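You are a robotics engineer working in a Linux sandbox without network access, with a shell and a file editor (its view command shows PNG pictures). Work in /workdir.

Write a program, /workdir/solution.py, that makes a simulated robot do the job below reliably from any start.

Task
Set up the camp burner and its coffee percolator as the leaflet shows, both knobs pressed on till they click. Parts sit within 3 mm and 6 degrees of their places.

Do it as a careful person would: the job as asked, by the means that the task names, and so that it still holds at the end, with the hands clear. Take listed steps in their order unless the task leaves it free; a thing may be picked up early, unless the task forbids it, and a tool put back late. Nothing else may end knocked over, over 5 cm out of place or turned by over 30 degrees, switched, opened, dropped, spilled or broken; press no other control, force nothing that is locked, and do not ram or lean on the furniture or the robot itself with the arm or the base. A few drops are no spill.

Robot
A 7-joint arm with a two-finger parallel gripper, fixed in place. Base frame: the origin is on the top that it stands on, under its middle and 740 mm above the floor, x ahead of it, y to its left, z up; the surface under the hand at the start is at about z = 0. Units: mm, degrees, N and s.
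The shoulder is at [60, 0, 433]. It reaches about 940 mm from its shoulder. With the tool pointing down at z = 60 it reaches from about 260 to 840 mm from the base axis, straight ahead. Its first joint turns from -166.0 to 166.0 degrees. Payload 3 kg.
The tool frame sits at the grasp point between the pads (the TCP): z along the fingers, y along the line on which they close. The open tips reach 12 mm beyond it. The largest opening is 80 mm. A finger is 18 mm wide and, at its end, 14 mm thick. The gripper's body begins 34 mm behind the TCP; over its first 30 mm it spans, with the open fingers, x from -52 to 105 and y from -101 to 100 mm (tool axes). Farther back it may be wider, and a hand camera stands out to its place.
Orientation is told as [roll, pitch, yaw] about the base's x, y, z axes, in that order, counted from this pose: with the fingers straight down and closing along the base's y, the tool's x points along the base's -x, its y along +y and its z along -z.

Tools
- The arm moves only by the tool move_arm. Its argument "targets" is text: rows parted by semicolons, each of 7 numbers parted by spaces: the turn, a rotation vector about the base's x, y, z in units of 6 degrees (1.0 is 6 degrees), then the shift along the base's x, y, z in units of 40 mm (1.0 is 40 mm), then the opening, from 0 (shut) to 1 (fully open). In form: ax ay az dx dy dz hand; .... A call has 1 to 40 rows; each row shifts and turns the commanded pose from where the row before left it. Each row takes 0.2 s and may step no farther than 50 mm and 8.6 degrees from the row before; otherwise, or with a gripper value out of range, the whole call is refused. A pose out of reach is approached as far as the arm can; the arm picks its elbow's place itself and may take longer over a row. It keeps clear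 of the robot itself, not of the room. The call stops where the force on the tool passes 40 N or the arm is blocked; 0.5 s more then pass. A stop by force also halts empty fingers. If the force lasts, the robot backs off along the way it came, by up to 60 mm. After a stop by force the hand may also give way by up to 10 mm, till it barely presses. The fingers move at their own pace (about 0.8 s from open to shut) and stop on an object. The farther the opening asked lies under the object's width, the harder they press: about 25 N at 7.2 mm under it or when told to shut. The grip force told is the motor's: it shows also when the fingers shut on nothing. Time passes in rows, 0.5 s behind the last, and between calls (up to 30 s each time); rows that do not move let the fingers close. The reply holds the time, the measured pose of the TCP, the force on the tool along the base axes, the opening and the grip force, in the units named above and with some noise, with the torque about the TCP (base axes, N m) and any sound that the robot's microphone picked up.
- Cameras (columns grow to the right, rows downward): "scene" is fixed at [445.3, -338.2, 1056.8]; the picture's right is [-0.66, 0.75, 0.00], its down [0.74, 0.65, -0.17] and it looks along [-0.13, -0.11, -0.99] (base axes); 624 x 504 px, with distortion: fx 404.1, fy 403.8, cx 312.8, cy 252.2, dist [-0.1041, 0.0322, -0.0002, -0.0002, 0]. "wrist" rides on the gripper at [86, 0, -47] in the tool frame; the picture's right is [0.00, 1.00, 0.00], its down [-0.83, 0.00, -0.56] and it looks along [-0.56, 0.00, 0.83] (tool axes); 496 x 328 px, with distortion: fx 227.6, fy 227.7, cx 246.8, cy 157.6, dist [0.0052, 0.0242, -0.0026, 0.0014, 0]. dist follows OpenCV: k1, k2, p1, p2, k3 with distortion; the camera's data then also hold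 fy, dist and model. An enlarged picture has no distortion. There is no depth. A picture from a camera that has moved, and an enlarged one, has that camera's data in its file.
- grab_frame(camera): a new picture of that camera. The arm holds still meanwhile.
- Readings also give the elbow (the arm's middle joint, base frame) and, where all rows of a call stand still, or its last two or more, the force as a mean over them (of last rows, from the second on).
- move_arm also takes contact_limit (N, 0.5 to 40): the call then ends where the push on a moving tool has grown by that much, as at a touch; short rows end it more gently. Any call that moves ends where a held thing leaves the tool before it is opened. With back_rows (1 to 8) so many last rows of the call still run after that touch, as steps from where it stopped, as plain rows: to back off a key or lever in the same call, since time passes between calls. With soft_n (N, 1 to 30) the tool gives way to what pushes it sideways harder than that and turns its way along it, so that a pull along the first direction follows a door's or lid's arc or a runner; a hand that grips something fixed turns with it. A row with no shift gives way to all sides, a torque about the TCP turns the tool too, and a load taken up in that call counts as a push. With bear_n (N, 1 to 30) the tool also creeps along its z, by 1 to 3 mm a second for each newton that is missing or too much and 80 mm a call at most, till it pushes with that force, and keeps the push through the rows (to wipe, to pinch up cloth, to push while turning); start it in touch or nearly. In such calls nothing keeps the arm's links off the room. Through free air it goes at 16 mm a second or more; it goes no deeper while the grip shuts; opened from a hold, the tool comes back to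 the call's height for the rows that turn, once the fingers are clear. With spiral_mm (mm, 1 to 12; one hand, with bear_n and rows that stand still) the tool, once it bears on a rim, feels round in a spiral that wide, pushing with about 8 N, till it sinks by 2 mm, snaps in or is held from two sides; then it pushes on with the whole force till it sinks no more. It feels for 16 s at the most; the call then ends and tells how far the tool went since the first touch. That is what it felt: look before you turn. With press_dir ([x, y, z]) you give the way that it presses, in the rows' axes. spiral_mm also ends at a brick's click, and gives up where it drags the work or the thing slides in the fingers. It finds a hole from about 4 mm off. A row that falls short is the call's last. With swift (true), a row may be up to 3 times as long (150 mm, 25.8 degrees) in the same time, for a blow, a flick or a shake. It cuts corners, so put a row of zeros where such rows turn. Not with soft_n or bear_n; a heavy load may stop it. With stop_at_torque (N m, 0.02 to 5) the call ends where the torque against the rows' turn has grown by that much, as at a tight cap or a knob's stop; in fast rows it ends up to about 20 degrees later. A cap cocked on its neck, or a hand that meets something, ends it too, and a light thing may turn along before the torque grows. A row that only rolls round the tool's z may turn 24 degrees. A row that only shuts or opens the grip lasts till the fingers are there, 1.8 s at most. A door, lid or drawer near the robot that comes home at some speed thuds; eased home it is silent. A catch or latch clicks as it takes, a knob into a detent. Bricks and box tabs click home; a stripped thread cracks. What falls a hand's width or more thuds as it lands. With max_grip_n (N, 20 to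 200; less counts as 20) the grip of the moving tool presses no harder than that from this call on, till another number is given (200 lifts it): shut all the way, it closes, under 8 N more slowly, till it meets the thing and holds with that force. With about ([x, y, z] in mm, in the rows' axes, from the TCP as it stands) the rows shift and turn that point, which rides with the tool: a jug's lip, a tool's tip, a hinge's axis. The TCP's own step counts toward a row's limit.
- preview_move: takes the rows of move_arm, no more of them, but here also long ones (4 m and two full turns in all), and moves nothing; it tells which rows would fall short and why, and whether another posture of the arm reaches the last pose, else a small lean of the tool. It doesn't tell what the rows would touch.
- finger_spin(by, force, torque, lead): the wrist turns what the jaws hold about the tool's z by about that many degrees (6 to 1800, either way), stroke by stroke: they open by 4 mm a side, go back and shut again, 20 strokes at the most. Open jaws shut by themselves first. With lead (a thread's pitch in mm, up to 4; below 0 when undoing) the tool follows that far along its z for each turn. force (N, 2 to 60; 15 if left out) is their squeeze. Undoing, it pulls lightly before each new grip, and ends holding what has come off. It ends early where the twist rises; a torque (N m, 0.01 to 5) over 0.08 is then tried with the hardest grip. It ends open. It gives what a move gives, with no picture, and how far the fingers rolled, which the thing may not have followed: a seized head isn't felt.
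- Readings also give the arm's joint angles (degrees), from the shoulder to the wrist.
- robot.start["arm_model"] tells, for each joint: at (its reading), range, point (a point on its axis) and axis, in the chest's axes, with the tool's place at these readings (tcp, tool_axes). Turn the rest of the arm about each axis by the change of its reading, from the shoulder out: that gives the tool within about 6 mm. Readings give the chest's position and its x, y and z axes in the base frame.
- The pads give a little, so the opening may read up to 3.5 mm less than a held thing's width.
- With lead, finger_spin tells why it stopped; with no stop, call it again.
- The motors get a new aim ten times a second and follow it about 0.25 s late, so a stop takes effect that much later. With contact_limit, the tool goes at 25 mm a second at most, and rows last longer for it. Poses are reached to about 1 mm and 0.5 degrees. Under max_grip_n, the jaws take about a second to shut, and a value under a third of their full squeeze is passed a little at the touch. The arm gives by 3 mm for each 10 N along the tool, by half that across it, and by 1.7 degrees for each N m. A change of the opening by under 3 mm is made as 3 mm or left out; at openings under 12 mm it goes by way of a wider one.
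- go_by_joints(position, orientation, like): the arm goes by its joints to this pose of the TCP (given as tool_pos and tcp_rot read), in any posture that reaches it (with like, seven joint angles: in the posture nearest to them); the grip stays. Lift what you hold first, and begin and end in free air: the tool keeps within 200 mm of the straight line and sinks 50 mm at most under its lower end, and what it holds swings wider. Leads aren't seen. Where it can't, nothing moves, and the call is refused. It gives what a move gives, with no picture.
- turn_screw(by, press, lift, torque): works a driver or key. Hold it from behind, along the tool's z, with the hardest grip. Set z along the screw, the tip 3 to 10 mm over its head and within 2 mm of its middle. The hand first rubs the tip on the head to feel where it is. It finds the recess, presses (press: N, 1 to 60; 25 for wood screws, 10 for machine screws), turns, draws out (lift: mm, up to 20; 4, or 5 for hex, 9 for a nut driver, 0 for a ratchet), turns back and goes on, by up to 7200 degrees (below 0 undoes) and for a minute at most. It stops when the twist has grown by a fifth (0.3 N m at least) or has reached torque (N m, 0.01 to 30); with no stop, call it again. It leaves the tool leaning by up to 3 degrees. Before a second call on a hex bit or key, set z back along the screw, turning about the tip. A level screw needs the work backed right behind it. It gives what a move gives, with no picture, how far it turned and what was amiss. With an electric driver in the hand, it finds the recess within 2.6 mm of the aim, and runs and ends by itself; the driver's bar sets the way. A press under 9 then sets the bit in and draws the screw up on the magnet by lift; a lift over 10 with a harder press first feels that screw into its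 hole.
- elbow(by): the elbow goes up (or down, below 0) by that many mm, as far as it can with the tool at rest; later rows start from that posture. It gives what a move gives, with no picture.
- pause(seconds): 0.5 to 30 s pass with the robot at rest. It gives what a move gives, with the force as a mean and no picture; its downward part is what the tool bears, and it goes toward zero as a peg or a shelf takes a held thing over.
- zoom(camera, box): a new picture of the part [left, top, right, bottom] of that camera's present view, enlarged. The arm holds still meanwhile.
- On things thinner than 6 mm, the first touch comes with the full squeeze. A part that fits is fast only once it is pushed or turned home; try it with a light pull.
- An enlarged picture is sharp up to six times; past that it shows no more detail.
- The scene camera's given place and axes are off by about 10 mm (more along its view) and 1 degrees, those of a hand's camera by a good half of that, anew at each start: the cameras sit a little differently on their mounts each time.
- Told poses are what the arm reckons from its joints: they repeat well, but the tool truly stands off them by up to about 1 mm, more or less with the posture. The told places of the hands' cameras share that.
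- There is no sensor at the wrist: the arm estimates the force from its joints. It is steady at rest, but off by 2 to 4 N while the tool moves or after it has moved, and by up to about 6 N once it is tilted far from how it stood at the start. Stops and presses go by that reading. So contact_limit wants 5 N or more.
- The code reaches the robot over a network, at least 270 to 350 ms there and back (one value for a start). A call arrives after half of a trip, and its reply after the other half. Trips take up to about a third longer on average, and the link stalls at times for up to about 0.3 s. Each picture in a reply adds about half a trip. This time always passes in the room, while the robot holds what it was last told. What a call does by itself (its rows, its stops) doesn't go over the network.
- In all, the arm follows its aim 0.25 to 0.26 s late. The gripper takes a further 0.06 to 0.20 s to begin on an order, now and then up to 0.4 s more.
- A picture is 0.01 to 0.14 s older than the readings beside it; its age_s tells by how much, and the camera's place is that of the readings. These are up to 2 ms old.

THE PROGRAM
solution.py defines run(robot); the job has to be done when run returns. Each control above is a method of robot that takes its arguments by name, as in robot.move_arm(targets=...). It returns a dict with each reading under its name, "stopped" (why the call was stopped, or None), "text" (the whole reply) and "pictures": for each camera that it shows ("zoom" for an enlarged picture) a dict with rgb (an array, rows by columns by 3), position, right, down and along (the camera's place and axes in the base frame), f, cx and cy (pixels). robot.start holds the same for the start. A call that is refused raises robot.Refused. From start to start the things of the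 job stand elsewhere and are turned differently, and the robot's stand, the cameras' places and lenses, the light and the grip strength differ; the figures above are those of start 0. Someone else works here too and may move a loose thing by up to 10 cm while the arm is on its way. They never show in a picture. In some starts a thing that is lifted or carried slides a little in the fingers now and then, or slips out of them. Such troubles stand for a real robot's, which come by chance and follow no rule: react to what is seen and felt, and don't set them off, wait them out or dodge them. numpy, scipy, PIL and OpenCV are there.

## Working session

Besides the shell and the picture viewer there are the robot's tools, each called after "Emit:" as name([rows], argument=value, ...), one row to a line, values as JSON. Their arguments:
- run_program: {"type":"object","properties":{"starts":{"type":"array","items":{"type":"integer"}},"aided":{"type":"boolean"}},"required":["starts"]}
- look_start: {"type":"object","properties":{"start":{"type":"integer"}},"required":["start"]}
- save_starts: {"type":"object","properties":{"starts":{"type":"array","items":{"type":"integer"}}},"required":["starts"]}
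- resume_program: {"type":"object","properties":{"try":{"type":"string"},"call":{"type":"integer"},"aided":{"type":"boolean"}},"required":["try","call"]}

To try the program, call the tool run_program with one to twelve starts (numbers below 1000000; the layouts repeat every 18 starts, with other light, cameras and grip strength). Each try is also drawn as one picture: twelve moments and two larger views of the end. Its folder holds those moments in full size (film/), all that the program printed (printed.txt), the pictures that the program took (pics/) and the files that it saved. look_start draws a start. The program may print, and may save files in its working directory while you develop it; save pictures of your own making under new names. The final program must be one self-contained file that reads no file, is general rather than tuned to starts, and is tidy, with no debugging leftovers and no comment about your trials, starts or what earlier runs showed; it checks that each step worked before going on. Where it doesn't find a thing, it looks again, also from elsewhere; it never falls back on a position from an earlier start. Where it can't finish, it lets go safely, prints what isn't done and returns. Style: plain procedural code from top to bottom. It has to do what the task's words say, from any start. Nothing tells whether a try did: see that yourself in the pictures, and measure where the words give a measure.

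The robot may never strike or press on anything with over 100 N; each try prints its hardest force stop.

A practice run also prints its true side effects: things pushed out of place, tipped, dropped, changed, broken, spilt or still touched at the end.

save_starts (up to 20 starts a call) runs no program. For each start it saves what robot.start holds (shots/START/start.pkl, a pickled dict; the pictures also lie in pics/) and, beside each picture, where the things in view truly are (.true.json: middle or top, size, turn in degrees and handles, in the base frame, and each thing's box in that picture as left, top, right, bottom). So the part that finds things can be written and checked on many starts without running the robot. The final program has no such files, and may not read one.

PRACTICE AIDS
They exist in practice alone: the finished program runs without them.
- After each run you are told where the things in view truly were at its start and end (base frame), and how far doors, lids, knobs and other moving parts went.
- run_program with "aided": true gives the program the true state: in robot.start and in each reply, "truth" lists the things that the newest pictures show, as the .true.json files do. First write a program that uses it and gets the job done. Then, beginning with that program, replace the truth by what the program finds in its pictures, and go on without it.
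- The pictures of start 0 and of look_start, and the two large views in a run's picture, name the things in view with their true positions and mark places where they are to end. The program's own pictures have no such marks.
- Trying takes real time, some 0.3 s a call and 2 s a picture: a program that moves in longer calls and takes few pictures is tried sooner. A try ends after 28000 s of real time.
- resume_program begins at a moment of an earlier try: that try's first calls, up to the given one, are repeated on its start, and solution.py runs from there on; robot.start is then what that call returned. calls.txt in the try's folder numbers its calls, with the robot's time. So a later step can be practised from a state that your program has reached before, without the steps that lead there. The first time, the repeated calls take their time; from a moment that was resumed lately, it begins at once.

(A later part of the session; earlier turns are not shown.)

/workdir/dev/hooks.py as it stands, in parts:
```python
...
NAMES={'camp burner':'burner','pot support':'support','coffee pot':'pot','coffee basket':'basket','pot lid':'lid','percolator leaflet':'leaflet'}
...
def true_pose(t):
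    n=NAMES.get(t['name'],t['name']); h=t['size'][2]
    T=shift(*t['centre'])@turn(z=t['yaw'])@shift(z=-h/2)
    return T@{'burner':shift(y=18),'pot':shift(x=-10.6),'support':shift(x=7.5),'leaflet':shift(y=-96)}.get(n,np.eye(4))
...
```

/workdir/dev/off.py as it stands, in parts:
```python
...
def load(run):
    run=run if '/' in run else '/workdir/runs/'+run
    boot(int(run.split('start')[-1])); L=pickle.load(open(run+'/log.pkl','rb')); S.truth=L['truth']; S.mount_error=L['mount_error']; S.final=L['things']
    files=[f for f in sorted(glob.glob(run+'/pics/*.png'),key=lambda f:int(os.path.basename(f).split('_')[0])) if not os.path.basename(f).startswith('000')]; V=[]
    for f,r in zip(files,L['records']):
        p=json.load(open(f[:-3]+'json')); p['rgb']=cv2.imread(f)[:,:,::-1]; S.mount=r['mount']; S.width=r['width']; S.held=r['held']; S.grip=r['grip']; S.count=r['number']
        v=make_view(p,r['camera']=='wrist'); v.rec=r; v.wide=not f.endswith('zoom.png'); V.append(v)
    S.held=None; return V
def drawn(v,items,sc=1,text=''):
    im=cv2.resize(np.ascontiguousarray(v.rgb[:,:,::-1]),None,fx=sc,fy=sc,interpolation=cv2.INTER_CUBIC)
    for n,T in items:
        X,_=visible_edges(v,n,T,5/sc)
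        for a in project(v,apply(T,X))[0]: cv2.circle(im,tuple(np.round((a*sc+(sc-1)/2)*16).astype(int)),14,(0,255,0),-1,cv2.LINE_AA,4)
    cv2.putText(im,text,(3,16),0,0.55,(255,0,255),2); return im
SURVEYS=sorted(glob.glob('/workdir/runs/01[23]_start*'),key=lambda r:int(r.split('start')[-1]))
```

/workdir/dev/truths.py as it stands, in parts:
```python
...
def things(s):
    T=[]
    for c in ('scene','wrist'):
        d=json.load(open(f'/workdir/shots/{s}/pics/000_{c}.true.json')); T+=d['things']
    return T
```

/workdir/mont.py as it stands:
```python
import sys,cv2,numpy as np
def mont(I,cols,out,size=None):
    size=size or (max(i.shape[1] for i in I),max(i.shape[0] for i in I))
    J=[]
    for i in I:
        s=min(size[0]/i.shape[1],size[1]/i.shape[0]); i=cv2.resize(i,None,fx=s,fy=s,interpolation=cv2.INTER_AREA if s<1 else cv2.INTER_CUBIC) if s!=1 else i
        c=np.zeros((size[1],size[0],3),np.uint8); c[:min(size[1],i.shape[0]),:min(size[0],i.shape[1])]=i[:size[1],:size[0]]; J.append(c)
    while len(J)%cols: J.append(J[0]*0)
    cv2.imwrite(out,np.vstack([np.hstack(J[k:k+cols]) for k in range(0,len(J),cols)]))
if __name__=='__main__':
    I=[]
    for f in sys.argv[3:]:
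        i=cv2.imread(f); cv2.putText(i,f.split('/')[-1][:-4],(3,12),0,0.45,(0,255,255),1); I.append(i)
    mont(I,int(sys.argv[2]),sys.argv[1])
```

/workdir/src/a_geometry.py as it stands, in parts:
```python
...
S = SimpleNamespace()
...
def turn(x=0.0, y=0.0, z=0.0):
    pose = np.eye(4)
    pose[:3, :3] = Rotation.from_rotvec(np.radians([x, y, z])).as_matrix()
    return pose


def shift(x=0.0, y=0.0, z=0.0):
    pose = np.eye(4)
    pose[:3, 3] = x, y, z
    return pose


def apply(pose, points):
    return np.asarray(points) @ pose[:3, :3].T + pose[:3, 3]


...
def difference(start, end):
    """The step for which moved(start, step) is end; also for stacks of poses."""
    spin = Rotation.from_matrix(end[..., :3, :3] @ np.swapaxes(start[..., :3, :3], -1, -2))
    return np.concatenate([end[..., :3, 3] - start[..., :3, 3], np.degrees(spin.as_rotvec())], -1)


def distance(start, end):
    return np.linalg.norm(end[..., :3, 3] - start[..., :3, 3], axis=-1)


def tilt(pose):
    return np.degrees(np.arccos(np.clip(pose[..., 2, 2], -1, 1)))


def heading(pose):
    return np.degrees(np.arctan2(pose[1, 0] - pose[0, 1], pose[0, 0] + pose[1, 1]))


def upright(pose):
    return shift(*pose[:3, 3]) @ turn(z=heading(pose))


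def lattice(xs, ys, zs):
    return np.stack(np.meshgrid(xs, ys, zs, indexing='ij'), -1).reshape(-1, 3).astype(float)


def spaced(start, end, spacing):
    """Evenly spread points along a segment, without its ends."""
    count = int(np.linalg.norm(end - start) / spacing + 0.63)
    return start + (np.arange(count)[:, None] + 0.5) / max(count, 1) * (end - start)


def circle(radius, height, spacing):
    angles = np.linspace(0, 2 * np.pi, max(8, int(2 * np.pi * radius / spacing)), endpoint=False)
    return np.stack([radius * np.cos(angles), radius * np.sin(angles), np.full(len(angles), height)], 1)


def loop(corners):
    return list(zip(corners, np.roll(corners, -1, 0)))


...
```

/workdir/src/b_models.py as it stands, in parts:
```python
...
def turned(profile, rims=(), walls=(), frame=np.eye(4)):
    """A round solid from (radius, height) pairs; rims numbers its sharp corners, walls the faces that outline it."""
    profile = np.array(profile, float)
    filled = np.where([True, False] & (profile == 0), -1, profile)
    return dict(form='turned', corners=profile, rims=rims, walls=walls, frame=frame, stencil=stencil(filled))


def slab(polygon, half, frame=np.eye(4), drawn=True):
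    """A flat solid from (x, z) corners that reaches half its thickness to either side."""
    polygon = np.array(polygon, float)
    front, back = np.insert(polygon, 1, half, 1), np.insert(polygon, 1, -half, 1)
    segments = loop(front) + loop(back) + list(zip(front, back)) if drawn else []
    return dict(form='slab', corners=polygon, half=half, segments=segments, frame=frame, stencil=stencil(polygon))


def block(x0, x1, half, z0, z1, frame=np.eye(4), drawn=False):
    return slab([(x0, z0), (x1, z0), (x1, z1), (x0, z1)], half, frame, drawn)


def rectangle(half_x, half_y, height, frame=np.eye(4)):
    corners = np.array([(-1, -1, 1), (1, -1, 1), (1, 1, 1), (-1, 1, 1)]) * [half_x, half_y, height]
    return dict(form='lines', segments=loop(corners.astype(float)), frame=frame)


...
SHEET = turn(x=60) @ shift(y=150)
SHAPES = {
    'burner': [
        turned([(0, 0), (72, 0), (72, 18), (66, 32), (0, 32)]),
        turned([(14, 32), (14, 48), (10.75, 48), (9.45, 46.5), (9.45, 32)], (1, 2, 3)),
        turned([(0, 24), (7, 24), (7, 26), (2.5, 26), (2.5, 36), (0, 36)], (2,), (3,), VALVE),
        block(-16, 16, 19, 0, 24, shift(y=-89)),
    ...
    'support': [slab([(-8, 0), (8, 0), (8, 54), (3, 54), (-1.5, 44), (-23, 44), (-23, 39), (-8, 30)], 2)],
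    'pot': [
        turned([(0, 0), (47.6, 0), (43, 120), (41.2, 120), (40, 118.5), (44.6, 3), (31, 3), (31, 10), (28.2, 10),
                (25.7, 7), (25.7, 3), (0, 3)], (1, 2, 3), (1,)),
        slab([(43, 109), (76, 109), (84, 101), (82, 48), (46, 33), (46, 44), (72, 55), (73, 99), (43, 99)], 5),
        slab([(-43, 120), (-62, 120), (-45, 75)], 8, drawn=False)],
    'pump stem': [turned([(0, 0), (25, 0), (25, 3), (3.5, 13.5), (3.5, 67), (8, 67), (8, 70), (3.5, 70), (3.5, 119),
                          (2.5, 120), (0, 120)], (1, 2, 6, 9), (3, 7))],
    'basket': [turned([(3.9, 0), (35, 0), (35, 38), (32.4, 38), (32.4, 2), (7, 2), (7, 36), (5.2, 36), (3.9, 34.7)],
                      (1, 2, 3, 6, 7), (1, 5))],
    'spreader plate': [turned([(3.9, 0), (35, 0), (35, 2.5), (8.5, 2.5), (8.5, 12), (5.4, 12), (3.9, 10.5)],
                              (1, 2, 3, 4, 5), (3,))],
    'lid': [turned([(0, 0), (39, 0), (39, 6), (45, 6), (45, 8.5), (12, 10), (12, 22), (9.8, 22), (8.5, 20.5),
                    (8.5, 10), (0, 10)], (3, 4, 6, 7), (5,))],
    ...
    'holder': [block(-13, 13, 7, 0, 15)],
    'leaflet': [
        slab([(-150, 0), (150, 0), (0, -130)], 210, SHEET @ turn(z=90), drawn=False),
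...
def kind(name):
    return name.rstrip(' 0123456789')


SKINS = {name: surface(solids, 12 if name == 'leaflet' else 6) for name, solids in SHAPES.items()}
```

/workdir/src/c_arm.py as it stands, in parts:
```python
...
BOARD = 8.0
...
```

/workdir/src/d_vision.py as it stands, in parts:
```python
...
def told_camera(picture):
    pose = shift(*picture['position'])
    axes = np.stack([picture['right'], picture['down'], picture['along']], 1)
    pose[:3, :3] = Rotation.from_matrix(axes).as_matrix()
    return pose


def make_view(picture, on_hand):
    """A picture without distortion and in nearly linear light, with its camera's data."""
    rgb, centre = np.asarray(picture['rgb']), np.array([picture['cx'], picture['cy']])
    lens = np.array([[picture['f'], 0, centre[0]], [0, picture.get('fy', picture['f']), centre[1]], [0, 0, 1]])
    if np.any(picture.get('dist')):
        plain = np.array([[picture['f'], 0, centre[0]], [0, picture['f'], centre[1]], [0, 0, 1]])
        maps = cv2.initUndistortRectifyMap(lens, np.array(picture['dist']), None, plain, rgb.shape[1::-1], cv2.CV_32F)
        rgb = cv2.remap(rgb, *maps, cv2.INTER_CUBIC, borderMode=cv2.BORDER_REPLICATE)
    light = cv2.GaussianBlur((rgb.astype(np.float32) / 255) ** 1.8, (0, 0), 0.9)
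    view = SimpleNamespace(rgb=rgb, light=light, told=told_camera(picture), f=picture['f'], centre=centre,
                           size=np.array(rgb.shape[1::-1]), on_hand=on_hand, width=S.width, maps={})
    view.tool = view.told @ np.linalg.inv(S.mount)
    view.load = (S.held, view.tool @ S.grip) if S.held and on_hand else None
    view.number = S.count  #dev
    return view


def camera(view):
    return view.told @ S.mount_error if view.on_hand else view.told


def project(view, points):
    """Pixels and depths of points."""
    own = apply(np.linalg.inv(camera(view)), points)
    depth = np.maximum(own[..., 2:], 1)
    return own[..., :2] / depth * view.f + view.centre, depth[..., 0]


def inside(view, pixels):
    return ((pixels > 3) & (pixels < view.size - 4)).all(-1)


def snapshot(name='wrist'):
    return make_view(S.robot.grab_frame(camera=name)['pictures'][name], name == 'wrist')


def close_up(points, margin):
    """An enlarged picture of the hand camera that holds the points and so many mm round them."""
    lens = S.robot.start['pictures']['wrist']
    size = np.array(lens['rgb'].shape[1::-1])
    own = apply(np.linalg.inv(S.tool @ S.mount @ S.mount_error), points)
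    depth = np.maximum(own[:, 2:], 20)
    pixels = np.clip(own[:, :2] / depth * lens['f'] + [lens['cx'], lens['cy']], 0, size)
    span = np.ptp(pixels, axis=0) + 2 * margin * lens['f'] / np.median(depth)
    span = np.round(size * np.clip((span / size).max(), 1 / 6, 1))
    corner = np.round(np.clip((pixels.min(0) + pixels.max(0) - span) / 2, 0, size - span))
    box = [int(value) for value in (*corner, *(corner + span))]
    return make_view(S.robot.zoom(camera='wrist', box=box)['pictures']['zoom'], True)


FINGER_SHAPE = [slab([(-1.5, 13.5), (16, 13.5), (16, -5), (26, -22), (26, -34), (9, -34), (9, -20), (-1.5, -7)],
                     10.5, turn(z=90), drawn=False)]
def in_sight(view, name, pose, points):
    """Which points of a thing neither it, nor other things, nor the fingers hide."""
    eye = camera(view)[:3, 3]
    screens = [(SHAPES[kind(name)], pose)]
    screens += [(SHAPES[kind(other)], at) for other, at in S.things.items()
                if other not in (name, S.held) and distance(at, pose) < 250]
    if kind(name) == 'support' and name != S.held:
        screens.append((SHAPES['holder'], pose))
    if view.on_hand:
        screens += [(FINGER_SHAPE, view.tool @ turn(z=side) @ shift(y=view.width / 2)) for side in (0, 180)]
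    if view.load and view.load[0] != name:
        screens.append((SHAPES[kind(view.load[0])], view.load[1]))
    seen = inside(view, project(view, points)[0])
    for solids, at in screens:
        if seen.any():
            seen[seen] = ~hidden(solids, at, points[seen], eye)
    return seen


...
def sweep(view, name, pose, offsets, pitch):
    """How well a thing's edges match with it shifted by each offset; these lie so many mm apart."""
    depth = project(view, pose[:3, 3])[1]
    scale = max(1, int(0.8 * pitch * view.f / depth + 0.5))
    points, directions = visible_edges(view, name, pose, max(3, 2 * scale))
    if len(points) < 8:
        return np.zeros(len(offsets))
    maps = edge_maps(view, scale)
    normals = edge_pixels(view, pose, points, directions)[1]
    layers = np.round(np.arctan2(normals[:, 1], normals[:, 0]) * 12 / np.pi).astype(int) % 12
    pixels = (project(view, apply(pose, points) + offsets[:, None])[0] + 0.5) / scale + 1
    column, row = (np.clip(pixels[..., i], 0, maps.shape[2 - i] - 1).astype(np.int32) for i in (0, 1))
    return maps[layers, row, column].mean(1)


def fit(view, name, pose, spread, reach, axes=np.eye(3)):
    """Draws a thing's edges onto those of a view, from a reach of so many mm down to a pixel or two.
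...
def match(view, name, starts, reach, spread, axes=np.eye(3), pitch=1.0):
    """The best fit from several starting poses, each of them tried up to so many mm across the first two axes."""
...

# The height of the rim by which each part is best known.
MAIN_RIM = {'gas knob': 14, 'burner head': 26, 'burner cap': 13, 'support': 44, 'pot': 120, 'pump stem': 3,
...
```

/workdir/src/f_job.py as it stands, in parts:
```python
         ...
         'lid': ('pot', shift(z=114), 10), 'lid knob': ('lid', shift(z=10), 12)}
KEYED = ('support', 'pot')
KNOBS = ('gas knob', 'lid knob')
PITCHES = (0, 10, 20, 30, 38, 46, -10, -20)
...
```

View /workdir/tmp/m.png

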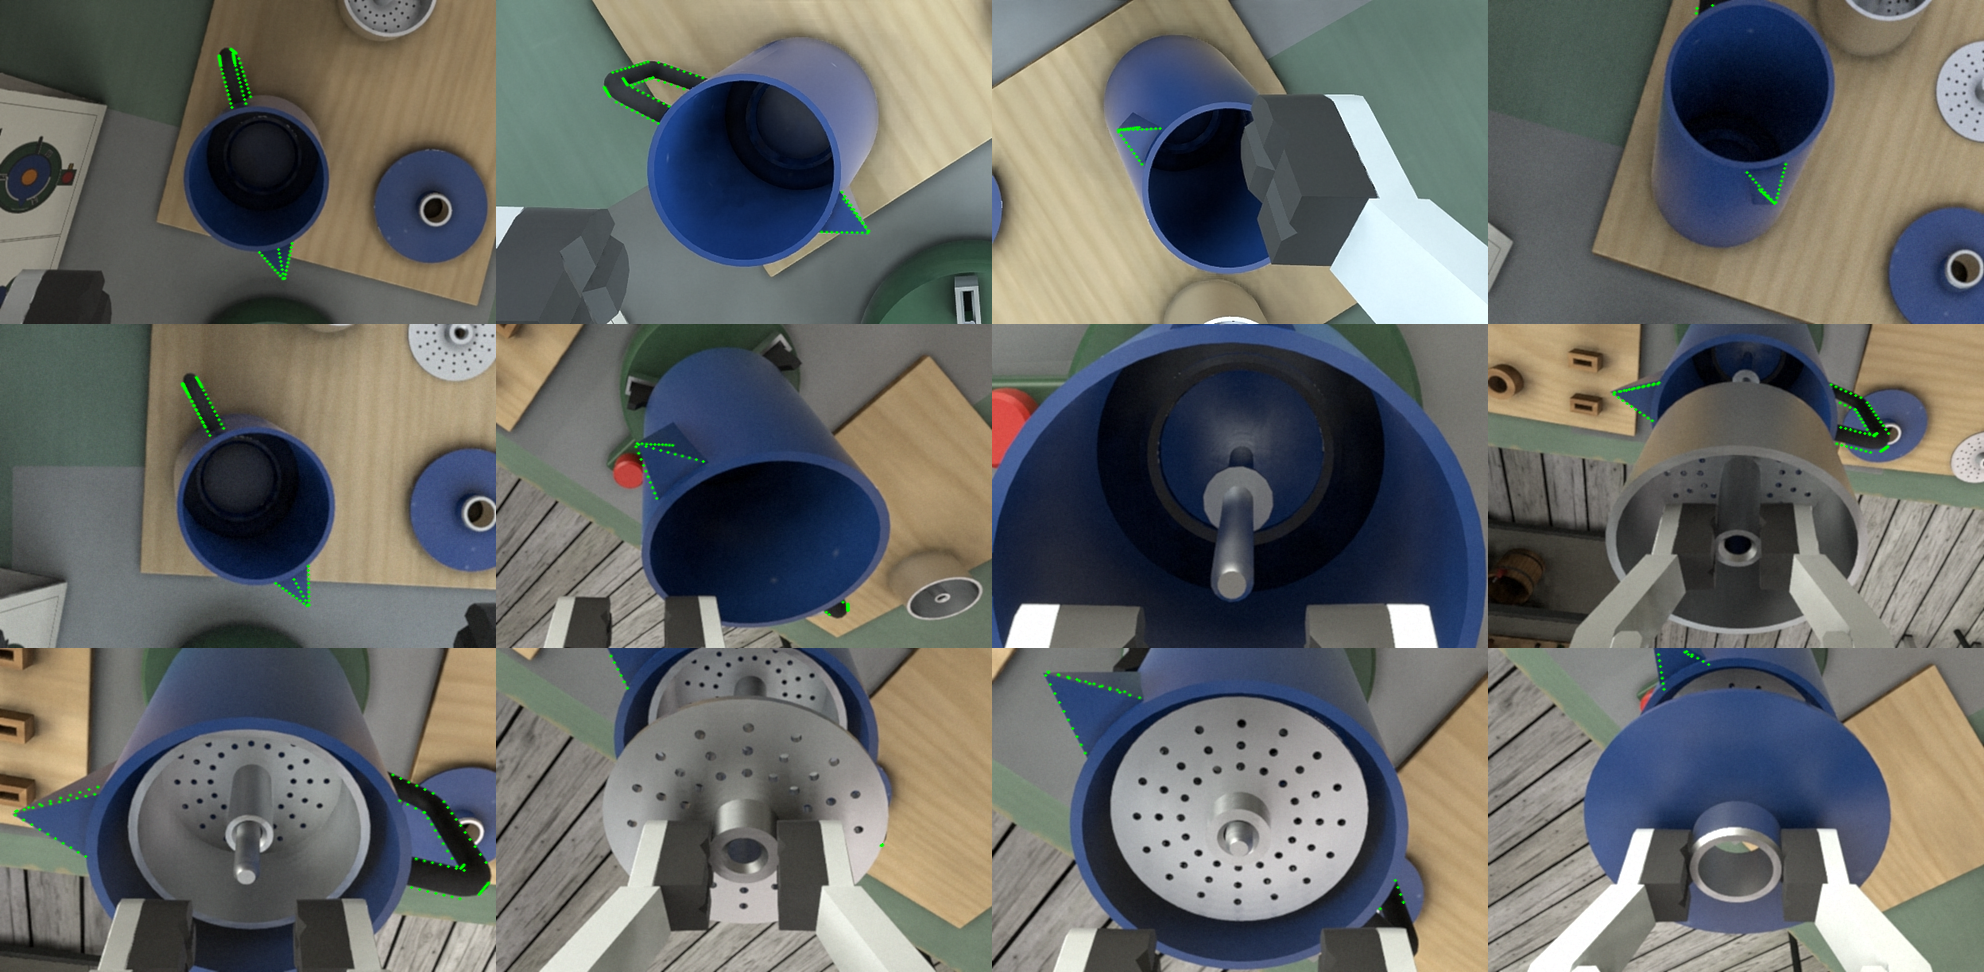

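```bash
cd /workdir && python - <<'E'
s=open('src/b_models.py').read()
s=s.replace('''def rectangle(half_x, half_y, height, frame=np.eye(4)):
    corners = np.array([(-1, -1, 1), (1, -1, 1), (1, 1, 1), (-1, 1, 1)]) * [half_x, half_y, height]
    return dict(form='lines', segments=loop(corners.astype(float)), frame=frame)
''','''def tube(path, radius):
    """Round rods from one (x, z) corner to the next."""
    return [turned([(0, 0), (radius, 0), (radius, np.hypot(*run)), (0, np.hypot(*run))], (), (1,),
                   shift(x, 0, z) @ turn(y=np.degrees(np.arctan2(*run))))
            for (x, z), run in zip(path, np.diff(path, axis=0))]


def creases(corners, frame=np.eye(4)):
    return dict(form='lines', segments=loop(np.array(corners, float)), frame=frame)


def rectangle(half_x, half_y, height, frame=np.eye(4)):
    return creases(np.array([(-1, -1, 1), (1, -1, 1), (1, 1, 1), (-1, 1, 1)]) * [half_x, half_y, height], frame)
''')
a=s.index("    'pot': ["); b=s.index("    'basket':")
s=s[:a]+'''    'pot': [
        turned([(0, 0), (47.6, 0), (43, 120), (41.2, 120), (40, 118.5), (44.6, 4), (31, 4), (31, 10), (28.2, 10),
                (25.7, 7), (25.7, 4), (0, 4)], (1, 2, 4), (1,)),
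        *tube([(43, 104), (70, 104), (78, 95.5), (78, 51.5), (46, 35)], 4.5),
        slab([(-43, 116), (-60, 117), (-45, 92)], 4, drawn=False),
        creases([(-41, 11, 117), (-62.3, 0, 119), (-41, -11, 117)])],
    'pump stem': [turned([(0, 0), (25, 0), (25, 3), (3.5, 13.5), (3.5, 62), (8, 62), (8, 65), (3.5, 65), (3.5, 119),
                          (2.5, 120), (0, 120)], (1, 2, 6, 9), (3, 7))],
'''+s[b:]
a=s.index("    'lid': ["); b=s.index("    'leaflet':")
s=s[:a]+'''    'lid': [turned([(0, 0), (39, 0), (39, 6), (45, 6), (45, 8.5), (12.9, 10), (12.9, 20.5), (12, 22), (9.8, 22),
                    (9.8, 10), (0, 10)], (3, 4, 7, 8), (5,))],
    'lid knob': [turned([(0, 0), (17.6, 0), (17.6, 13), (16, 20), (12, 24), (0, 26)], (1, 2), (1, 2))],
    'holder': [block(-13, 13, 7, 0, 15)],
    'wooden ring': [turned([(9.5, 0), (15, 0), (15, 15), (9.5, 15)], (1, 2, 3), (1,))],
'''+s[b:]
open('src/b_models.py','w').write(s)
E
cat > tmp/v8.py <<'E'
exec(open('/workdir/dev/off.py').read())
import collections
D=collections.defaultdict(list); Q=collections.defaultdict(list)
for run in SURVEYS+['014_start12']:
    V=load(run)
    for v in V:
        if not v.on_hand or not v.rec['truth']: continue
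        hsv=cv2.cvtColor(cv2.GaussianBlur(v.rgb,(0,0),0.6).astype(np.float32)/255,cv2.COLOR_RGB2HSV)
        S.things={}
        for i,t in enumerate(v.rec['truth']):
            n=NAMES.get(t['name'],t['name'])
            if n in SHAPES and n!='leaflet': S.things[n+(' %d'%i if n=='support' else '')]=true_pose(t); 
        for i,t in enumerate(v.rec['truth']):
            n=NAMES.get(t['name'],t['name']); n+=(' %d'%i if n=='support' else '')
            if n not in S.things or t['tilt']: continue
            T=S.things[n]
            if not v.wide and run!='014_start12' and v.rec.get('of')!=n and not (kind(n)=='support' and kind(v.rec.get('of') or '')=='support'): continue
            P=apply(T,SKINS[kind(n)]*[.85,.85,1]); P0=apply(T,SKINS[kind(n)]); P=P[in_sight(v,n,T,P0)]
            if len(P)<0.15*len(P0): continue
            px=np.clip(project(v,P)[0].round().astype(int),0,v.size-1); c=hsv[px[:,1],px[:,0]]; c[:,0]=(c[:,0]+60)%360-60
            D[kind(n),v.wide].append(np.percentile(c,[20,50,80],axis=0))
            if not v.wide: Q[kind(n)].append(match(v,n,[T],2,[3,3,.7,.5,.5,2 if kind(n) in KEYED else .01])[1])
for k in sorted(D):
    v=np.array(D[k]); print('%-15s %d %3d'%(*k,len(v)),' | '.join(('%4.0f %4.0f %4.0f' if i==0 else '%.2f %.2f %.2f')%(np.percentile(v[:,0,i],5),np.median(v[:,1,i]),np.percentile(v[:,2,i],95)) for i in range(3)))
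for k in Q: print(k,np.percentile(Q[k],[0,10,50,90]).round(2))
E
python tmp/v8.py
```

```text
basket          0  16  -40  135  230 | 0.01 0.04 0.17 | 0.29 0.53 0.79
basket          1  32  -30   60  223 | 0.01 0.06 0.31 | 0.33 0.49 0.66
burner          0   6  107  124  140 | 0.13 0.22 0.29 | 0.25 0.36 0.42
burner          1  55   82  126  171 | 0.05 0.22 0.31 | 0.20 0.33 0.49
burner cap      0  14  -40   60  230 | 0.02 0.06 0.11 | 0.14 0.18 0.30
burner cap      1  28  -36   50  235 | 0.02 0.05 0.13 | 0.14 0.20 0.32
burner head     0  16   37   41   44 | 0.73 0.75 0.92 | 0.35 0.59 0.79
burner head     1  31   38   42   53 | 0.56 0.76 0.86 | 0.34 0.57 1.00
gas knob        0  22    2    3    6 | 0.59 0.69 0.76 | 0.41 0.67 0.80
gas knob        1  28    1    5   12 | 0.48 0.65 0.75 | 0.32 0.59 0.79
lid             0  32   32  223  227 | 0.27 0.44 0.58 | 0.31 0.47 0.61
lid             1  41   36  223  228 | 0.12 0.45 0.55 | 0.36 0.50 0.63
lid knob        0  16   28   31   34 | 0.56 0.75 0.82 | 0.38 0.61 0.90
lid knob        1  28   27   31   32 | 0.51 0.67 0.75 | 0.41 0.58 0.83
pot             0  31  211  223  243 | 0.12 0.61 0.89 | 0.05 0.24 0.51
pot             1  37  218  224  240 | 0.17 0.63 0.89 | 0.07 0.26 0.53
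pump stem       0  20  -13  180  222 | 0.02 0.05 0.55 | 0.24 0.52 0.82
pump stem       1  28    2   60  208 | 0.02 0.05 0.22 | 0.31 0.54 0.88
spreader plate  0  15  -34   60  221 | 0.01 0.04 0.32 | 0.35 0.73 0.93
spreader plate  1  25  -12  210  230 | 0.01 0.05 0.10 | 0.58 0.78 0.98
support         0 190    0   38  210 | 0.03 0.12 0.38 | 0.06 0.13 0.37
support         1 116   22   34   57 | 0.07 0.30 0.47 | 0.07 0.24 0.50
basket [0.65 0.83 0.91 0.94]
spreader plate [0.13 0.76 0.84 0.9 ]
lid [0.73 0.8  0.84 0.9 ]
burner head [0.79 0.83 0.88 0.91]
support [0.49 0.69 0.82 0.94]
pump stem [0.71 0.76 0.84 0.93]
burner cap [0.71 0.82 0.97 0.99]
gas knob [0.47 0.83 0.88 0.93]
lid knob [0.58 0.69 0.76 0.83]
pot [0.65 0.71 0.8  0.89]
burner [0.82 0.84 0.86 0.9 ]
```

```bash
cd /workdir && python - <<'E'
s=open('src/d_vision.py').read()
s=s.replace('''    view = SimpleNamespace(rgb=rgb, light=light, told=told_camera(picture), f=picture['f'], centre=centre,
                           size=np.array(rgb.shape[1::-1]), on_hand=on_hand, width=S.width, maps={})
    view.tool = view.told @ np.linalg.inv(S.mount)
    view.load = (S.held, view.tool @ S.grip) if S.held and on_hand else None
    view.number = S.count  #dev
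''','''    tones = cv2.cvtColor(cv2.GaussianBlur(rgb.astype(np.float32) / 255, (0, 0), 0.6), cv2.COLOR_RGB2HSV)
    tones[..., 0] = (tones[..., 0] + 60) % 360 - 60
    view = SimpleNamespace(light=light, tones=tones, told=told_camera(picture), f=picture['f'], centre=centre,
                           size=np.array(rgb.shape[1::-1]), width=S.width, maps={})
    view.tool = view.told @ np.linalg.inv(S.mount)
    view.load = (S.held, view.tool @ S.grip) if S.held else None
    view.number, view.rgb = S.count, rgb  #dev
''')
s=s.replace("def make_view(picture, on_hand):","def make_view(picture):")
s=s.replace("    return view.told @ S.mount_error if view.on_hand else view.told","    return view.told @ S.mount_error")
s=s.replace('''def snapshot(name='wrist'):
    return make_view(S.robot.grab_frame(camera=name)['pictures'][name], name == 'wrist')
''','''def sample(view, image, points):
    """The values of an image of the view at points in the room; zero outside it."""
    pixels = project(view, points)[0]
    column, row = (np.clip(pixels[..., i] + 0.5, 0, view.size[i] - 1).astype(np.int32) for i in (0, 1))
    return image[row, column] * inside(view, pixels)


def snapshot():
    return make_view(S.robot.grab_frame(camera='wrist')['pictures']['wrist'])
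''')
s=s.replace("['pictures']['zoom'], True)","['pictures']['zoom'])")
s=s.replace('''    if view.on_hand:
        screens += [(FINGER_SHAPE''','''    screens += [(FINGER_SHAPE''')
s=s.replace("    return maps[layers, row, column].mean(1)","    return maps[layers, row, column].sum(1) / (len(points) + 4)")
a=s.index("# The height of the rim by which")
s=s[:a]+'''# ---------------------------------------------------------------- telling the things apart

# The least and the most hue (degrees), saturation and brightness of each thing.
SILVER, BLUE = ((-60, 0, 0.27), (300, 0.24, 1)), ((205, 0.2, 0), (248, 1, 1))
PAINTS = {'burner': ((85, 0.09, 0.12), (175, 0.5, 0.7)), 'pot': BLUE, 'lid': BLUE,
          'gas knob': ((-20, 0.42, 0.2), (16, 1, 1)), 'lid knob': ((20, 0.5, 0.25), (37, 1, 1)),
          'burner head': ((35, 0.53, 0.2), (60, 1, 1)), 'burner cap': ((-60, 0, 0), (300, 0.25, 0.4)),
          'basket': SILVER, 'spreader plate': SILVER, 'pump stem': SILVER, 'support': ((-60, 0, 0), (300, 0.5, 0.3)),
          'wooden ring': ((22, 0.25, 0.12), (48, 0.7, 0.8)), 'board': ((26, 0.18, 0.22), (52, 0.52, 1))}
# The height of the rim by which each thing is best known.
MAIN_RIM = {'gas knob': 14, 'burner head': 26, 'burner cap': 13, 'support': 44, 'pot': 120, 'pump stem': 3,
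            'basket': 38, 'spreader plate': 3, 'lid': 8, 'lid knob': 13, 'wooden ring': 15}
KEYED = ('burner', 'support', 'pot')


def painted(view, name):
    """A mask of the pixels that have a thing's colour."""
    return cv2.inRange(view.tones, *PAINTS[kind(name)]) > 0


def likeness(view, name, pose, quality):
    """The quality of a fit, lowered if the thing's colour isn't there or little of it is in sight."""
    skin = SKINS[kind(name)]
    skin = skin[in_sight(view, name, pose, apply(pose, skin))]
    if len(skin) < 0.08 * len(SKINS[kind(name)]):
        return 0.0
    return quality * min(1.0, sample(view, painted(view, name), apply(pose, skin * [0.9, 0.9, 1])).mean() / 0.55)


def stances(view, name, pose, most_lean):
    """Poses on the table, on a board or across its edge that keep a part's main rim on the same line of sight."""
    eye, height = camera(view)[:3, 3], MAIN_RIM[kind(name)]
    sight = apply(pose, (0, 0, height)) - eye
    step = min(7, 330 / SKINS[kind(name)][:, 2].max())
    options = [(turn(*axis), 5.5) for lean in np.arange(step, most_lean, step) for axis in circle(lean, 0, 1.2 * step)]
    return [shift(*(eye + sight * (foot + lean[2, 2] * height - eye[2]) / sight[2])) @ lean
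            @ turn(z=heading(pose)) @ shift(z=-height) for lean, foot in options or [(np.eye(4), 0), (np.eye(4), BOARD)]]


def measure_loose(view, name, pose, reach=5):
    """The pose of a loose part near the given one, and how like the part it looks."""
    keyed = kind(name) in KEYED
    spin = 5 if keyed else 0.01
    starts = [start @ turn(z=yaw) for start in stances(view, name, pose, 0) for yaw in ((0, -6, 6) if keyed else [0])]
    best = match(view, name, starts, reach, [9, 9, 0.7, 0.5, 0.5, spin])
    if kind(name) == 'support':
        best = fit(view, name, best[0], [2, 2, 0.7, 1.5, 3, spin], 1)
    elif name != 'wooden ring':
        starts = stances(view, name, best[0], 12 if name == 'pot' else 25)
        starts += [pose] if tilt(pose) > 2.5 else []
        leaning = match(view, name, starts, 4, [9, 9, 1.5, 5, 5, spin])
        if leaning[1] > best[1] + 0.04 and tilt(leaning[0]) > 2.5:
            best = leaning
    return best[0], likeness(view, name, *best[:2])


def radius_of(name):
    return np.hypot(*SKINS[kind(name)][SKINS[kind(name)][:, 2] < 30, :2].T).max()


def is_taken(name, pose):
    """Whether another thing is known to stand at this place."""
    return any(distance(pose, at) < 0.7 * (radius_of(name) + radius_of(other)) for other, at in S.things.items()
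               if kind(other) not in ('leaflet', 'holder', 'wooden ring'))


def likely_poses(view, name):
    """Up to three poses at which a wide view may show a thing, the likeliest first."""
    mask, skin = painted(view, name), SKINS[kind(name)]
    skin = skin[::len(skin) // 30] * [0.8, 0.8, 1]
    steps, tiles = np.arange(-30, 30, 2.5), np.arange(-480, 481, 60)
    offsets, found = lattice(steps, steps, [0]), []
    for tile in lattice(tiles, tiles, [0 if name == 'burner' else 6]):
        place = shift(*tile + S.middle)
        if np.linalg.norm(tile) > 520 or not inside(view, project(view, place[:3, 3])[0]):
            continue
        for yaw in range(0, 360, 15 if kind(name) == 'support' else 360):
            pose = place @ turn(z=yaw)
            shares = sample(view, mask, apply(pose, skin) + offsets[:, None]).mean(1)
            fitting = np.flatnonzero(shares > 0.35)
            if len(fitting):
                scores = sweep(view, name, pose, offsets[fitting], 2.5) * np.minimum(shares[fitting], 0.7)
                found.append((scores.max(), shift(*offsets[fitting[scores.argmax()]]) @ pose))
    results = []
    for _, pose in sorted(found, key=lambda entry: -entry[0]):
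        if len(results) < 6 and not is_taken(name, pose) and all(distance(pose, other) > 15 for _, other in results):
            starts = [pose @ turn(z=yaw) for yaw in range(0, 360, 8 if kind(name) in KEYED else 360)]
            pose, quality, _ = match(view, name, starts, 7.5, [9, 9, 6, 0.5, 0.5, 5], pitch=1.5)
            results.append((likeness(view, name, pose, quality), upright(pose)))
    note('  likely', name, [(round(score, 2), *pose[:2, 3].round()) for score, pose in results])  #dev
    return [pose for score, pose in sorted(results, key=lambda entry: -entry[0])[:3] if score > 0.25]


def leaflet_pose(view):
    """The pose of the leaflet, known as a bright sheet that leans back from the burner; else None."""
    brightness = np.log(view.tones[..., 2] + 0.02) + 4
    inner, outer = (apply(SHEET, np.vstack([spaced(a, b, np.linalg.norm(b - a) / 12)
                                            for a, b in rectangle(210 + rim, 150 + rim, 0)['segments']]))
                    for rim in (-9, 9))
    offsets, best = lattice(range(-240, 241, 8), range(120, 400, 8), [0]), (0, None)
    for yaw in range(0, 360, 3):
        frame = shift(*S.middle) @ turn(z=yaw)
        within, without = (sample(view, brightness, apply(frame, rim + offsets[:, None])) for rim in (inner, outer))
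        scores = (np.tanh(3 * (within - without)) * (within * without > 0)).mean(1)
        if scores.max() > best[0]:
            best = scores.max(), frame @ shift(*offsets[scores.argmax()])
    note('  leaflet %.2f' % best[0])  #dev
    return upright(fit(view, 'leaflet', best[1], [9, 9, 0.5, 0.1, 0.1, 3], 10)[0]) if best[0] > 0.25 else None
'''
open('src/d_vision.py','w').write(s)
s=open('src/f_job.py').read().replace("KEYED = ('support', 'pot')\n","")
open('src/f_job.py','w').write(s)
s=open('dev/off.py').read().replace("v=make_view(p,r['camera']=='wrist');","v=make_view(p); v.on_hand=r['camera']=='wrist';")
open('dev/off.py','w').write(s)
E
cat > tmp/d1.py <<'E'
exec(open('/workdir/dev/off.py').read())
import time
def note(*a): LAST.append(a)
for run in SURVEYS[int(sys.argv[1])::2]:
    V=[v for v in load(run) if v.wide and v.on_hand]; TR={n:true_pose(t) for n,t in S.truth.items() if kind(n) in SHAPES}
    me=S.mount_error; S.mount_error=np.eye(4); S.things={}; LAST=[]; S.middle=TR['burner'][:3,3]*[1,1,0]+[60,-50,0]; t0=time.time()
    P=likely_poses(V[0],'burner'); print(run[-2:],'burner',[e[0] for e in LAST[-1][2]],difference(TR['burner'],P[0]).round(0)[[0,1,2,5]],'%.0fs'%(time.time()-t0),end=' ')
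    S.middle=P[0][:3,3]*[1,1,0]; t0=time.time()
    for v in V:
        L=leaflet_pose(v); print(LAST[-1][0][-4:],None if L is None else difference(TR['leaflet'],L).round(0)[[0,1,5]] if 'leaflet' in TR else '?',end=' ')
    print('%.0fs'%(time.time()-t0),flush=True)
E
python tmp/d1.py 0 > tmp/o0 2>&1 & python tmp/d1.py 1 > tmp/o1 2>&1; wait; cat tmp/o0 tmp/o1 | sed 's/np.float64//g'
```

```text
t1 burner [0.66, (0.33), (0.3), (0.28), (0.22), (0.23)] [-4.  1. -1. -1.] 1s 0.24 None 0.32 [ 364. -162.  -80.] 0.32 [ 304. -110. -104.] 0.35 [-7. -2. -1.] 6s
20 burner [0.72, (0.22), (0.26), 0.23, (0.12), 0.52] [-4. -7.  1. -4.] 1s 0.42 [-0. -9.  2.] 0.38 [ 202. -250. -128.] 0.35 [ 6. -0. -0.] 0.33 [-49.  19.  85.] 7s
22 burner [0.71, (0.17), (0.18), (0.22), (0.21), (0.16)] [ 0. -5. -0. -3.] 1s 0.27 [ 231.  225. -128.] 0.26 [370. 363. 178.] 0.32 [-4. -8.  1.] 0.41 [-6. -5. -0.] 6s
24 burner [0.69, (0.31), (0.25), (0.32), 0.44, (0.11)] [ 6. -3. -0.  1.] 1s 0.26 [  -0. -342.  158.] 0.31 [ 142. -374. -116.] 0.37 [  0. -10.   1.] 0.37 [ 2. -6.  1.] 6s
28 burner [0.72, (0.34), (0.33), (0.2), (0.2), (0.2)] [ 5. -1.  0. -2.] 1s 0.34 [ 329.   30. -138.] 0.26 [ 302. -179.  104.] 0.34 [-4. -9. -1.] 0.33 [ 422.   93. -106.] 7s
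33 burner [0.76, (0.3), (0.2), 0.4, 0.44, 0.33] [ 2.  5.  0. -1.] 1s 0.29 [299. 239.  91.] 0.31 [318. 186.  95.] 0.37 [ 7. -2. -0.] 0.27 [ 2. -5. -4.] 6s
35 burner [0.69, (0.29), (0.11), (0.24), (0.23), (0.4)] [-9. -0.  1.  0.] 1s 0.33 [-6.  8. -0.] 0.27 [-444. -281. -177.] 0.31 [16.  8.  0.] 0.31 [31. 13.  0.] 6s
18 burner [0.64, (0.38), (0.27), (0.16), (0.27), (0.13)] [ 4.  6. -1. -3.] 1s 0.27 [322. -68. 173.] 0.29 [278. -69. 116.] 0.42 [ 6.  1. -0.] 0.30 [385. 166. -82.] 6s
21 burner [0.7, (0.4), 0.45, (0.14), (0.25), (0.34)] [3. 3. 0. 0.] 1s 0.28 [ 2.  4. -1.] 0.32 [278.  14. 125.] 0.43 [ 3. -1. -1.] 0.29 [412. 227. -80.] 6s
23 burner [0.69, (0.43), (0.19), (0.17), (0.13), (0.35)] [  1. -14.  -0.  -4.] 1s 0.26 [312. -30.  82.] 0.28 [440. -76.  80.] 0.33 [-18.   2.   0.] 0.38 [ 268.  196. -117.] 6s
25 burner [0.68, 0.33, (0.24), (0.21), 0.26, (0.26)] [-1.  4.  0.  3.] 1s 0.32 [ 153.  361. -112.] 0.30 [171.  42.  60.] 0.33 [ 5.  2. -0.] 0.29 [ 119.  321. -111.] 6s
31 burner [0.68, (0.17), (0.36), (0.12), 0.43, (0.28)] [ 2. -6. -1.  3.] 1s 0.27 [ -61. -327.  144.] 0.30 [  44. -304. -117.] 0.40 [-11.  -2.  -1.] 0.34 [-5. -4. -1.] 6s
34 burner [0.69, 0.34, (0.34), (0.16), 0.37, (0.23)] [ 1. -2. -1. -2.] 1s 0.30 [ 346. -138.  166.] 0.36 [ 312. -113.  121.] 0.38 [10.  3.  0.] 0.33 [26.  9. 10.] 6s
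```

```bash
cd /workdir && python - <<'E'
s=open('src/d_vision.py').read()
a=s.index("def leaflet_pose")
s=s[:a]+'''def leaflet_pose(view):
    """The pose of the leaflet, known as a white sheet that leans back from the burner; else None."""
    white = np.log(view.tones[..., 2] * (1 - view.tones[..., 1]) + 0.02) + 4
    inner, outer = (apply(SHEET, np.vstack([spaced(a, b, np.linalg.norm(b - a) / 14)
                                            for a, b in rectangle(210 + rim, 150 + rim, 0)['segments']]))
                    for rim in (-6, 7))
    offsets, best = lattice(range(-240, 241, 6), range(120, 380, 6), [0]), (0, None)
    for yaw in np.arange(0, 360, 2.5):
        frame = shift(*S.middle) @ turn(z=yaw)
        within, without = (sample(view, white, apply(frame, rim + offsets[:, None])) for rim in (inner, outer))
        scores = ((np.tanh(4 * (within - without)) - 0.5) * (within * without > 0)).mean(1)
        if scores.max() > best[0]:
            best = scores.max(), frame @ shift(*offsets[scores.argmax()])
    note('  leaflet %.2f' % best[0])  #dev
    return upright(fit(view, 'leaflet', best[1], [9, 9, 0.5, 0.1, 0.1, 3], 10)[0]) if best[0] > 0.02 else None
'''
open('src/d_vision.py','w').write(s)
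E
sed -i "s/print(run\[-2:\],'burner',.*end=' ')/print(run[-2:],end=' ')/" tmp/d1.py
python tmp/d1.py 0 > tmp/o0 2>&1 & python tmp/d1.py 1 > tmp/o1 2>&1; wait; cat tmp/o0 tmp/o1 | sed 's/np.float64//g'
```

```text
t1 0.05 [ 466. -339. -168.] 0.06 [34. 16. 33.] 0.14 [-4.  3. -0.] 0.10 [-7. -2. -1.] 15s
20 0.20 [-9. -4. -0.] 0.08 [55. 89. -2.] 0.18 [-11.   0.  -0.] 0.09 [ 0. -2. -0.] 15s
22 0.04 [-100.  -31.  -50.] 0.07 [349. 389. 165.] 0.18 [ -4. -15.  -0.] 0.17 [-6. -5. -0.] 15s
24 0.12 [-100.  -15.    1.] 0.07 [62. -4. 17.] 0.17 [  1. -10.   1.] 0.10 [ 2. -6.  1.] 15s
28 0.05 [ 469. -359.  147.] 0.08 [-71. -32.  26.] 0.20 [-4. -9. -0.] 0.13 [-8. -6. -2.] 15s
33 0.14 [5. 0. 0.] 0.08 [ -8. -14.   0.] 0.16 [ 2.  4. -0.] 0.10 [ -1. -10.  -5.] 15s
35 0.17 [ 3. -1. -0.] 0.08 [ 19.  21. -11.] 0.15 [10. 14.  0.] 0.11 [12.  3.  0.] 15s
18 0.07 [7. 0. 0.] 0.10 [ 1. -0. -0.] 0.22 [ 6.  1. -0.] 0.10 [ 6. -1.  0.] 15s
21 0.16 [ 2.  4. -1.] 0.15 [-4.  4. -0.] 0.18 [ 3. -1. -1.] 0.06 [ 492.   36. -142.] 15s
23 0.05 [-7. -8.  0.] 0.10 [ 8. -1.  0.] 0.11 [-18.   2.   0.] 0.11 [-17.  -6.  -0.] 15s
25 0.17 [-2.  7. -0.] 0.07 [  8.  -9. -16.] 0.11 [ 5.  2. -0.] 0.09 [-5. -7. -1.] 15s
31 0.07 [-206. -366.  169.] 0.11 [ -9. -65.  -8.] 0.20 [-4. -2. -1.] 0.09 [-7. 15. -8.] 15s
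34 0.09 [5. 6. 3.] 0.10 [-1. -1.  1.] 0.16 [10.  3.  0.] 0.10 [21.  9.  7.] 15s
```

```bash
cd /workdir && cat > tmp/d2.py <<'E'
exec(open('/workdir/dev/off.py').read())
ims=[]
for run in SURVEYS[:12:2]:
    V=[v for v in load(run) if v.wide and v.on_hand]; TR={n:true_pose(t) for n,t in S.truth.items() if kind(n) in SHAPES}; S.things={}; S.middle=TR['burner'][:3,3]
    L=leaflet_pose(V[2]); ims.append(drawn(V[2],[('leaflet',L)],1.3,str(difference(TR['leaflet'],L).round(0)[[0,1,5]])+str(apply(np.linalg.inv(TR['leaflet']),L[:3,3]).round())))
cv2.imwrite('/workdir/tmp/m.png',np.vstack([np.hstack(ims[i:i+3]) for i in range(0,6,3)]))
E
cat > tmp/d3.py <<'E'
exec(open('/workdir/dev/off.py').read())
import time
def note(*a): LAST.append(a)
ORDER=['pot','lid','gas knob','lid knob','burner head','burner cap','basket','spreader plate','pump stem','support 1','support 2','support 3']
for run in SURVEYS[int(sys.argv[1])::2]:
    V=[v for v in load(run) if v.wide and v.on_hand]; TR={n:true_pose(t) for n,t in S.truth.items() if kind(n) in SHAPES}
    LAST=[]; S.middle=TR['burner'][:3,3]; t0=time.time()
    for v in (V[1],V[3]):
        S.things={n:TR[n] for n in ('burner','leaflet') if n in TR}; o=[]
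        for n in ORDER:
            P=likely_poses(v,n); sc=sorted([e[0] for e in LAST[-1][2]])[::-1]
            C=[k for k in TR if kind(k)==kind(n) and k not in S.things]
            vis=any(inside(v,project(v,TR[k][:3,3])[0]) and distance(TR[k],camera(v))<520 for k in C)
            hit=[(i,k) for i,p in enumerate(P) for k in C if np.linalg.norm((p-TR[k])[:2,3])<14]
            if hit:
                i,k=hit[0]; S.things[k]=TR[k]; dy=difference(TR[k],P[i])[5]
                o.append('%s%d%s'%('!'*i,100*sc[i],'Y%d'%dy if kind(n) in KEYED and abs(dy)>8 else ''))
            else: o.append(('MISS' if vis else '-')+('(%d)'%(100*sc[0]) if P else ''))
        print(run[-2:],' '.join('%-8s'%x for x in o),'%.0fs'%(time.time()-t0),flush=True)
E
python tmp/d2.py; python tmp/d3.py 0 > tmp/o0 2>&1 & python tmp/d3.py 1 > tmp/o1 2>&1; wait; echo "   pot      lid      gas      lknob    head     cap      basket   plate    stem     s1 s2 s3"; cat tmp/o0 tmp/o1
```

```text
   pot      lid      gas      lknob    head     cap      basket   plate    stem     s1 s2 s3
t1 56Y-14   91       -        -        51       -(37)    70       82       -(56)    -(77)    -(77)    -(77)    20s
t1 -        -(75)    74       74       79       73       -(56)    -        75       MISS(81) MISS(81) MISS(81) 45s
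20 74       92       -        -        -        -(63)    73       85       -(55)    -(52)    -(52)    -(52)    22s
20 -        -        76       97       88       65       -(70)    -(57)    83       MISS(59) MISS(59) MISS(59) 45s
22 -        -        55       73       83       69       -(51)    -(40)    MISS(57) MISS(86) MISS(86) MISS(86) 22s
22 65       85       -        -        -        -(42)    68       71       -(64)    -(88)    -(88)    -(88)    48s
24 60Y51    75       -        -        -        -(53)    64       81       -(50)    -(69)    -(69)    -(69)    23s
24 -        -        77       64       73       96       -(52)    -(49)    69       MISS(64) MISS(64) MISS(64) 48s
28 -        -        76       41       82       99       -(48)    -(75)    82       MISS(85) MISS(85) MISS(85) 22s
28 63       85       -        -        -        -(54)    67       89       -(63)    -(80)    -(80)    -(80)    50s
33 -        -        85       79       84       98       -(53)    -(51)    !62      MISS(88) MISS(88) MISS(88) 21s
33 73       82       -        -        -        -(42)    69       84       -(59)    -(69)    -(69)    -(69)    47s
35 73       88       -        -        -        -(32)    69       89       -(47)    -(52)    -(52)    -(52)    28s
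35 -        -        64       87       73       65       -(51)    -(39)    81       MISS(57) MISS(57) MISS(57) 56s
18 -        -        83       79       81       90       -(45)    -(49)    82       MISS(79) MISS(79) MISS(79) 26s
18 65       86       -        -        -        -(37)    71       85       -(76)    -(73)    -(73)    -(73)    53s
21 -        -        71       39       84       99       -        -(75)    75       MISS(78) MISS(78) MISS(78) 21s
21 62       80       -        -        -        -(30)    64       82       -(53)    -(60)    -(60)    -(60)    49s
23 -        -        78       55       84       68       -(49)    -        79       MISS(87) MISS(87) MISS(87) 19s
23 71       77       -        -        -        -(39)    !70      67       -(56)    -(60)    -(60)    -(60)    42s
25 -        -        81       72       83       75       -(40)    -(53)    75       MISS(56) MISS(56) MISS(56) 21s
25 65       79       -        -        -        -(37)    68       64       -(64)    -(57)    -(57)    -(57)    46s
31 73       86       -        -        -        -        73       83       -(57)    -(82)    -(82)    -(82)    26s
31 -        -        77       66       68       98       -(59)    -(56)    89       MISS(86) MISS(86) MISS(86) 56s
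34 -        -        71       85       86       98       -(53)    -(57)    MISS(61) MISS(84) MISS(84) MISS(84) 28s
34 64Y48    85       -        -        -        -(36)    71       85       -(62)    -(87)    -(87)    -(87)    60s
```

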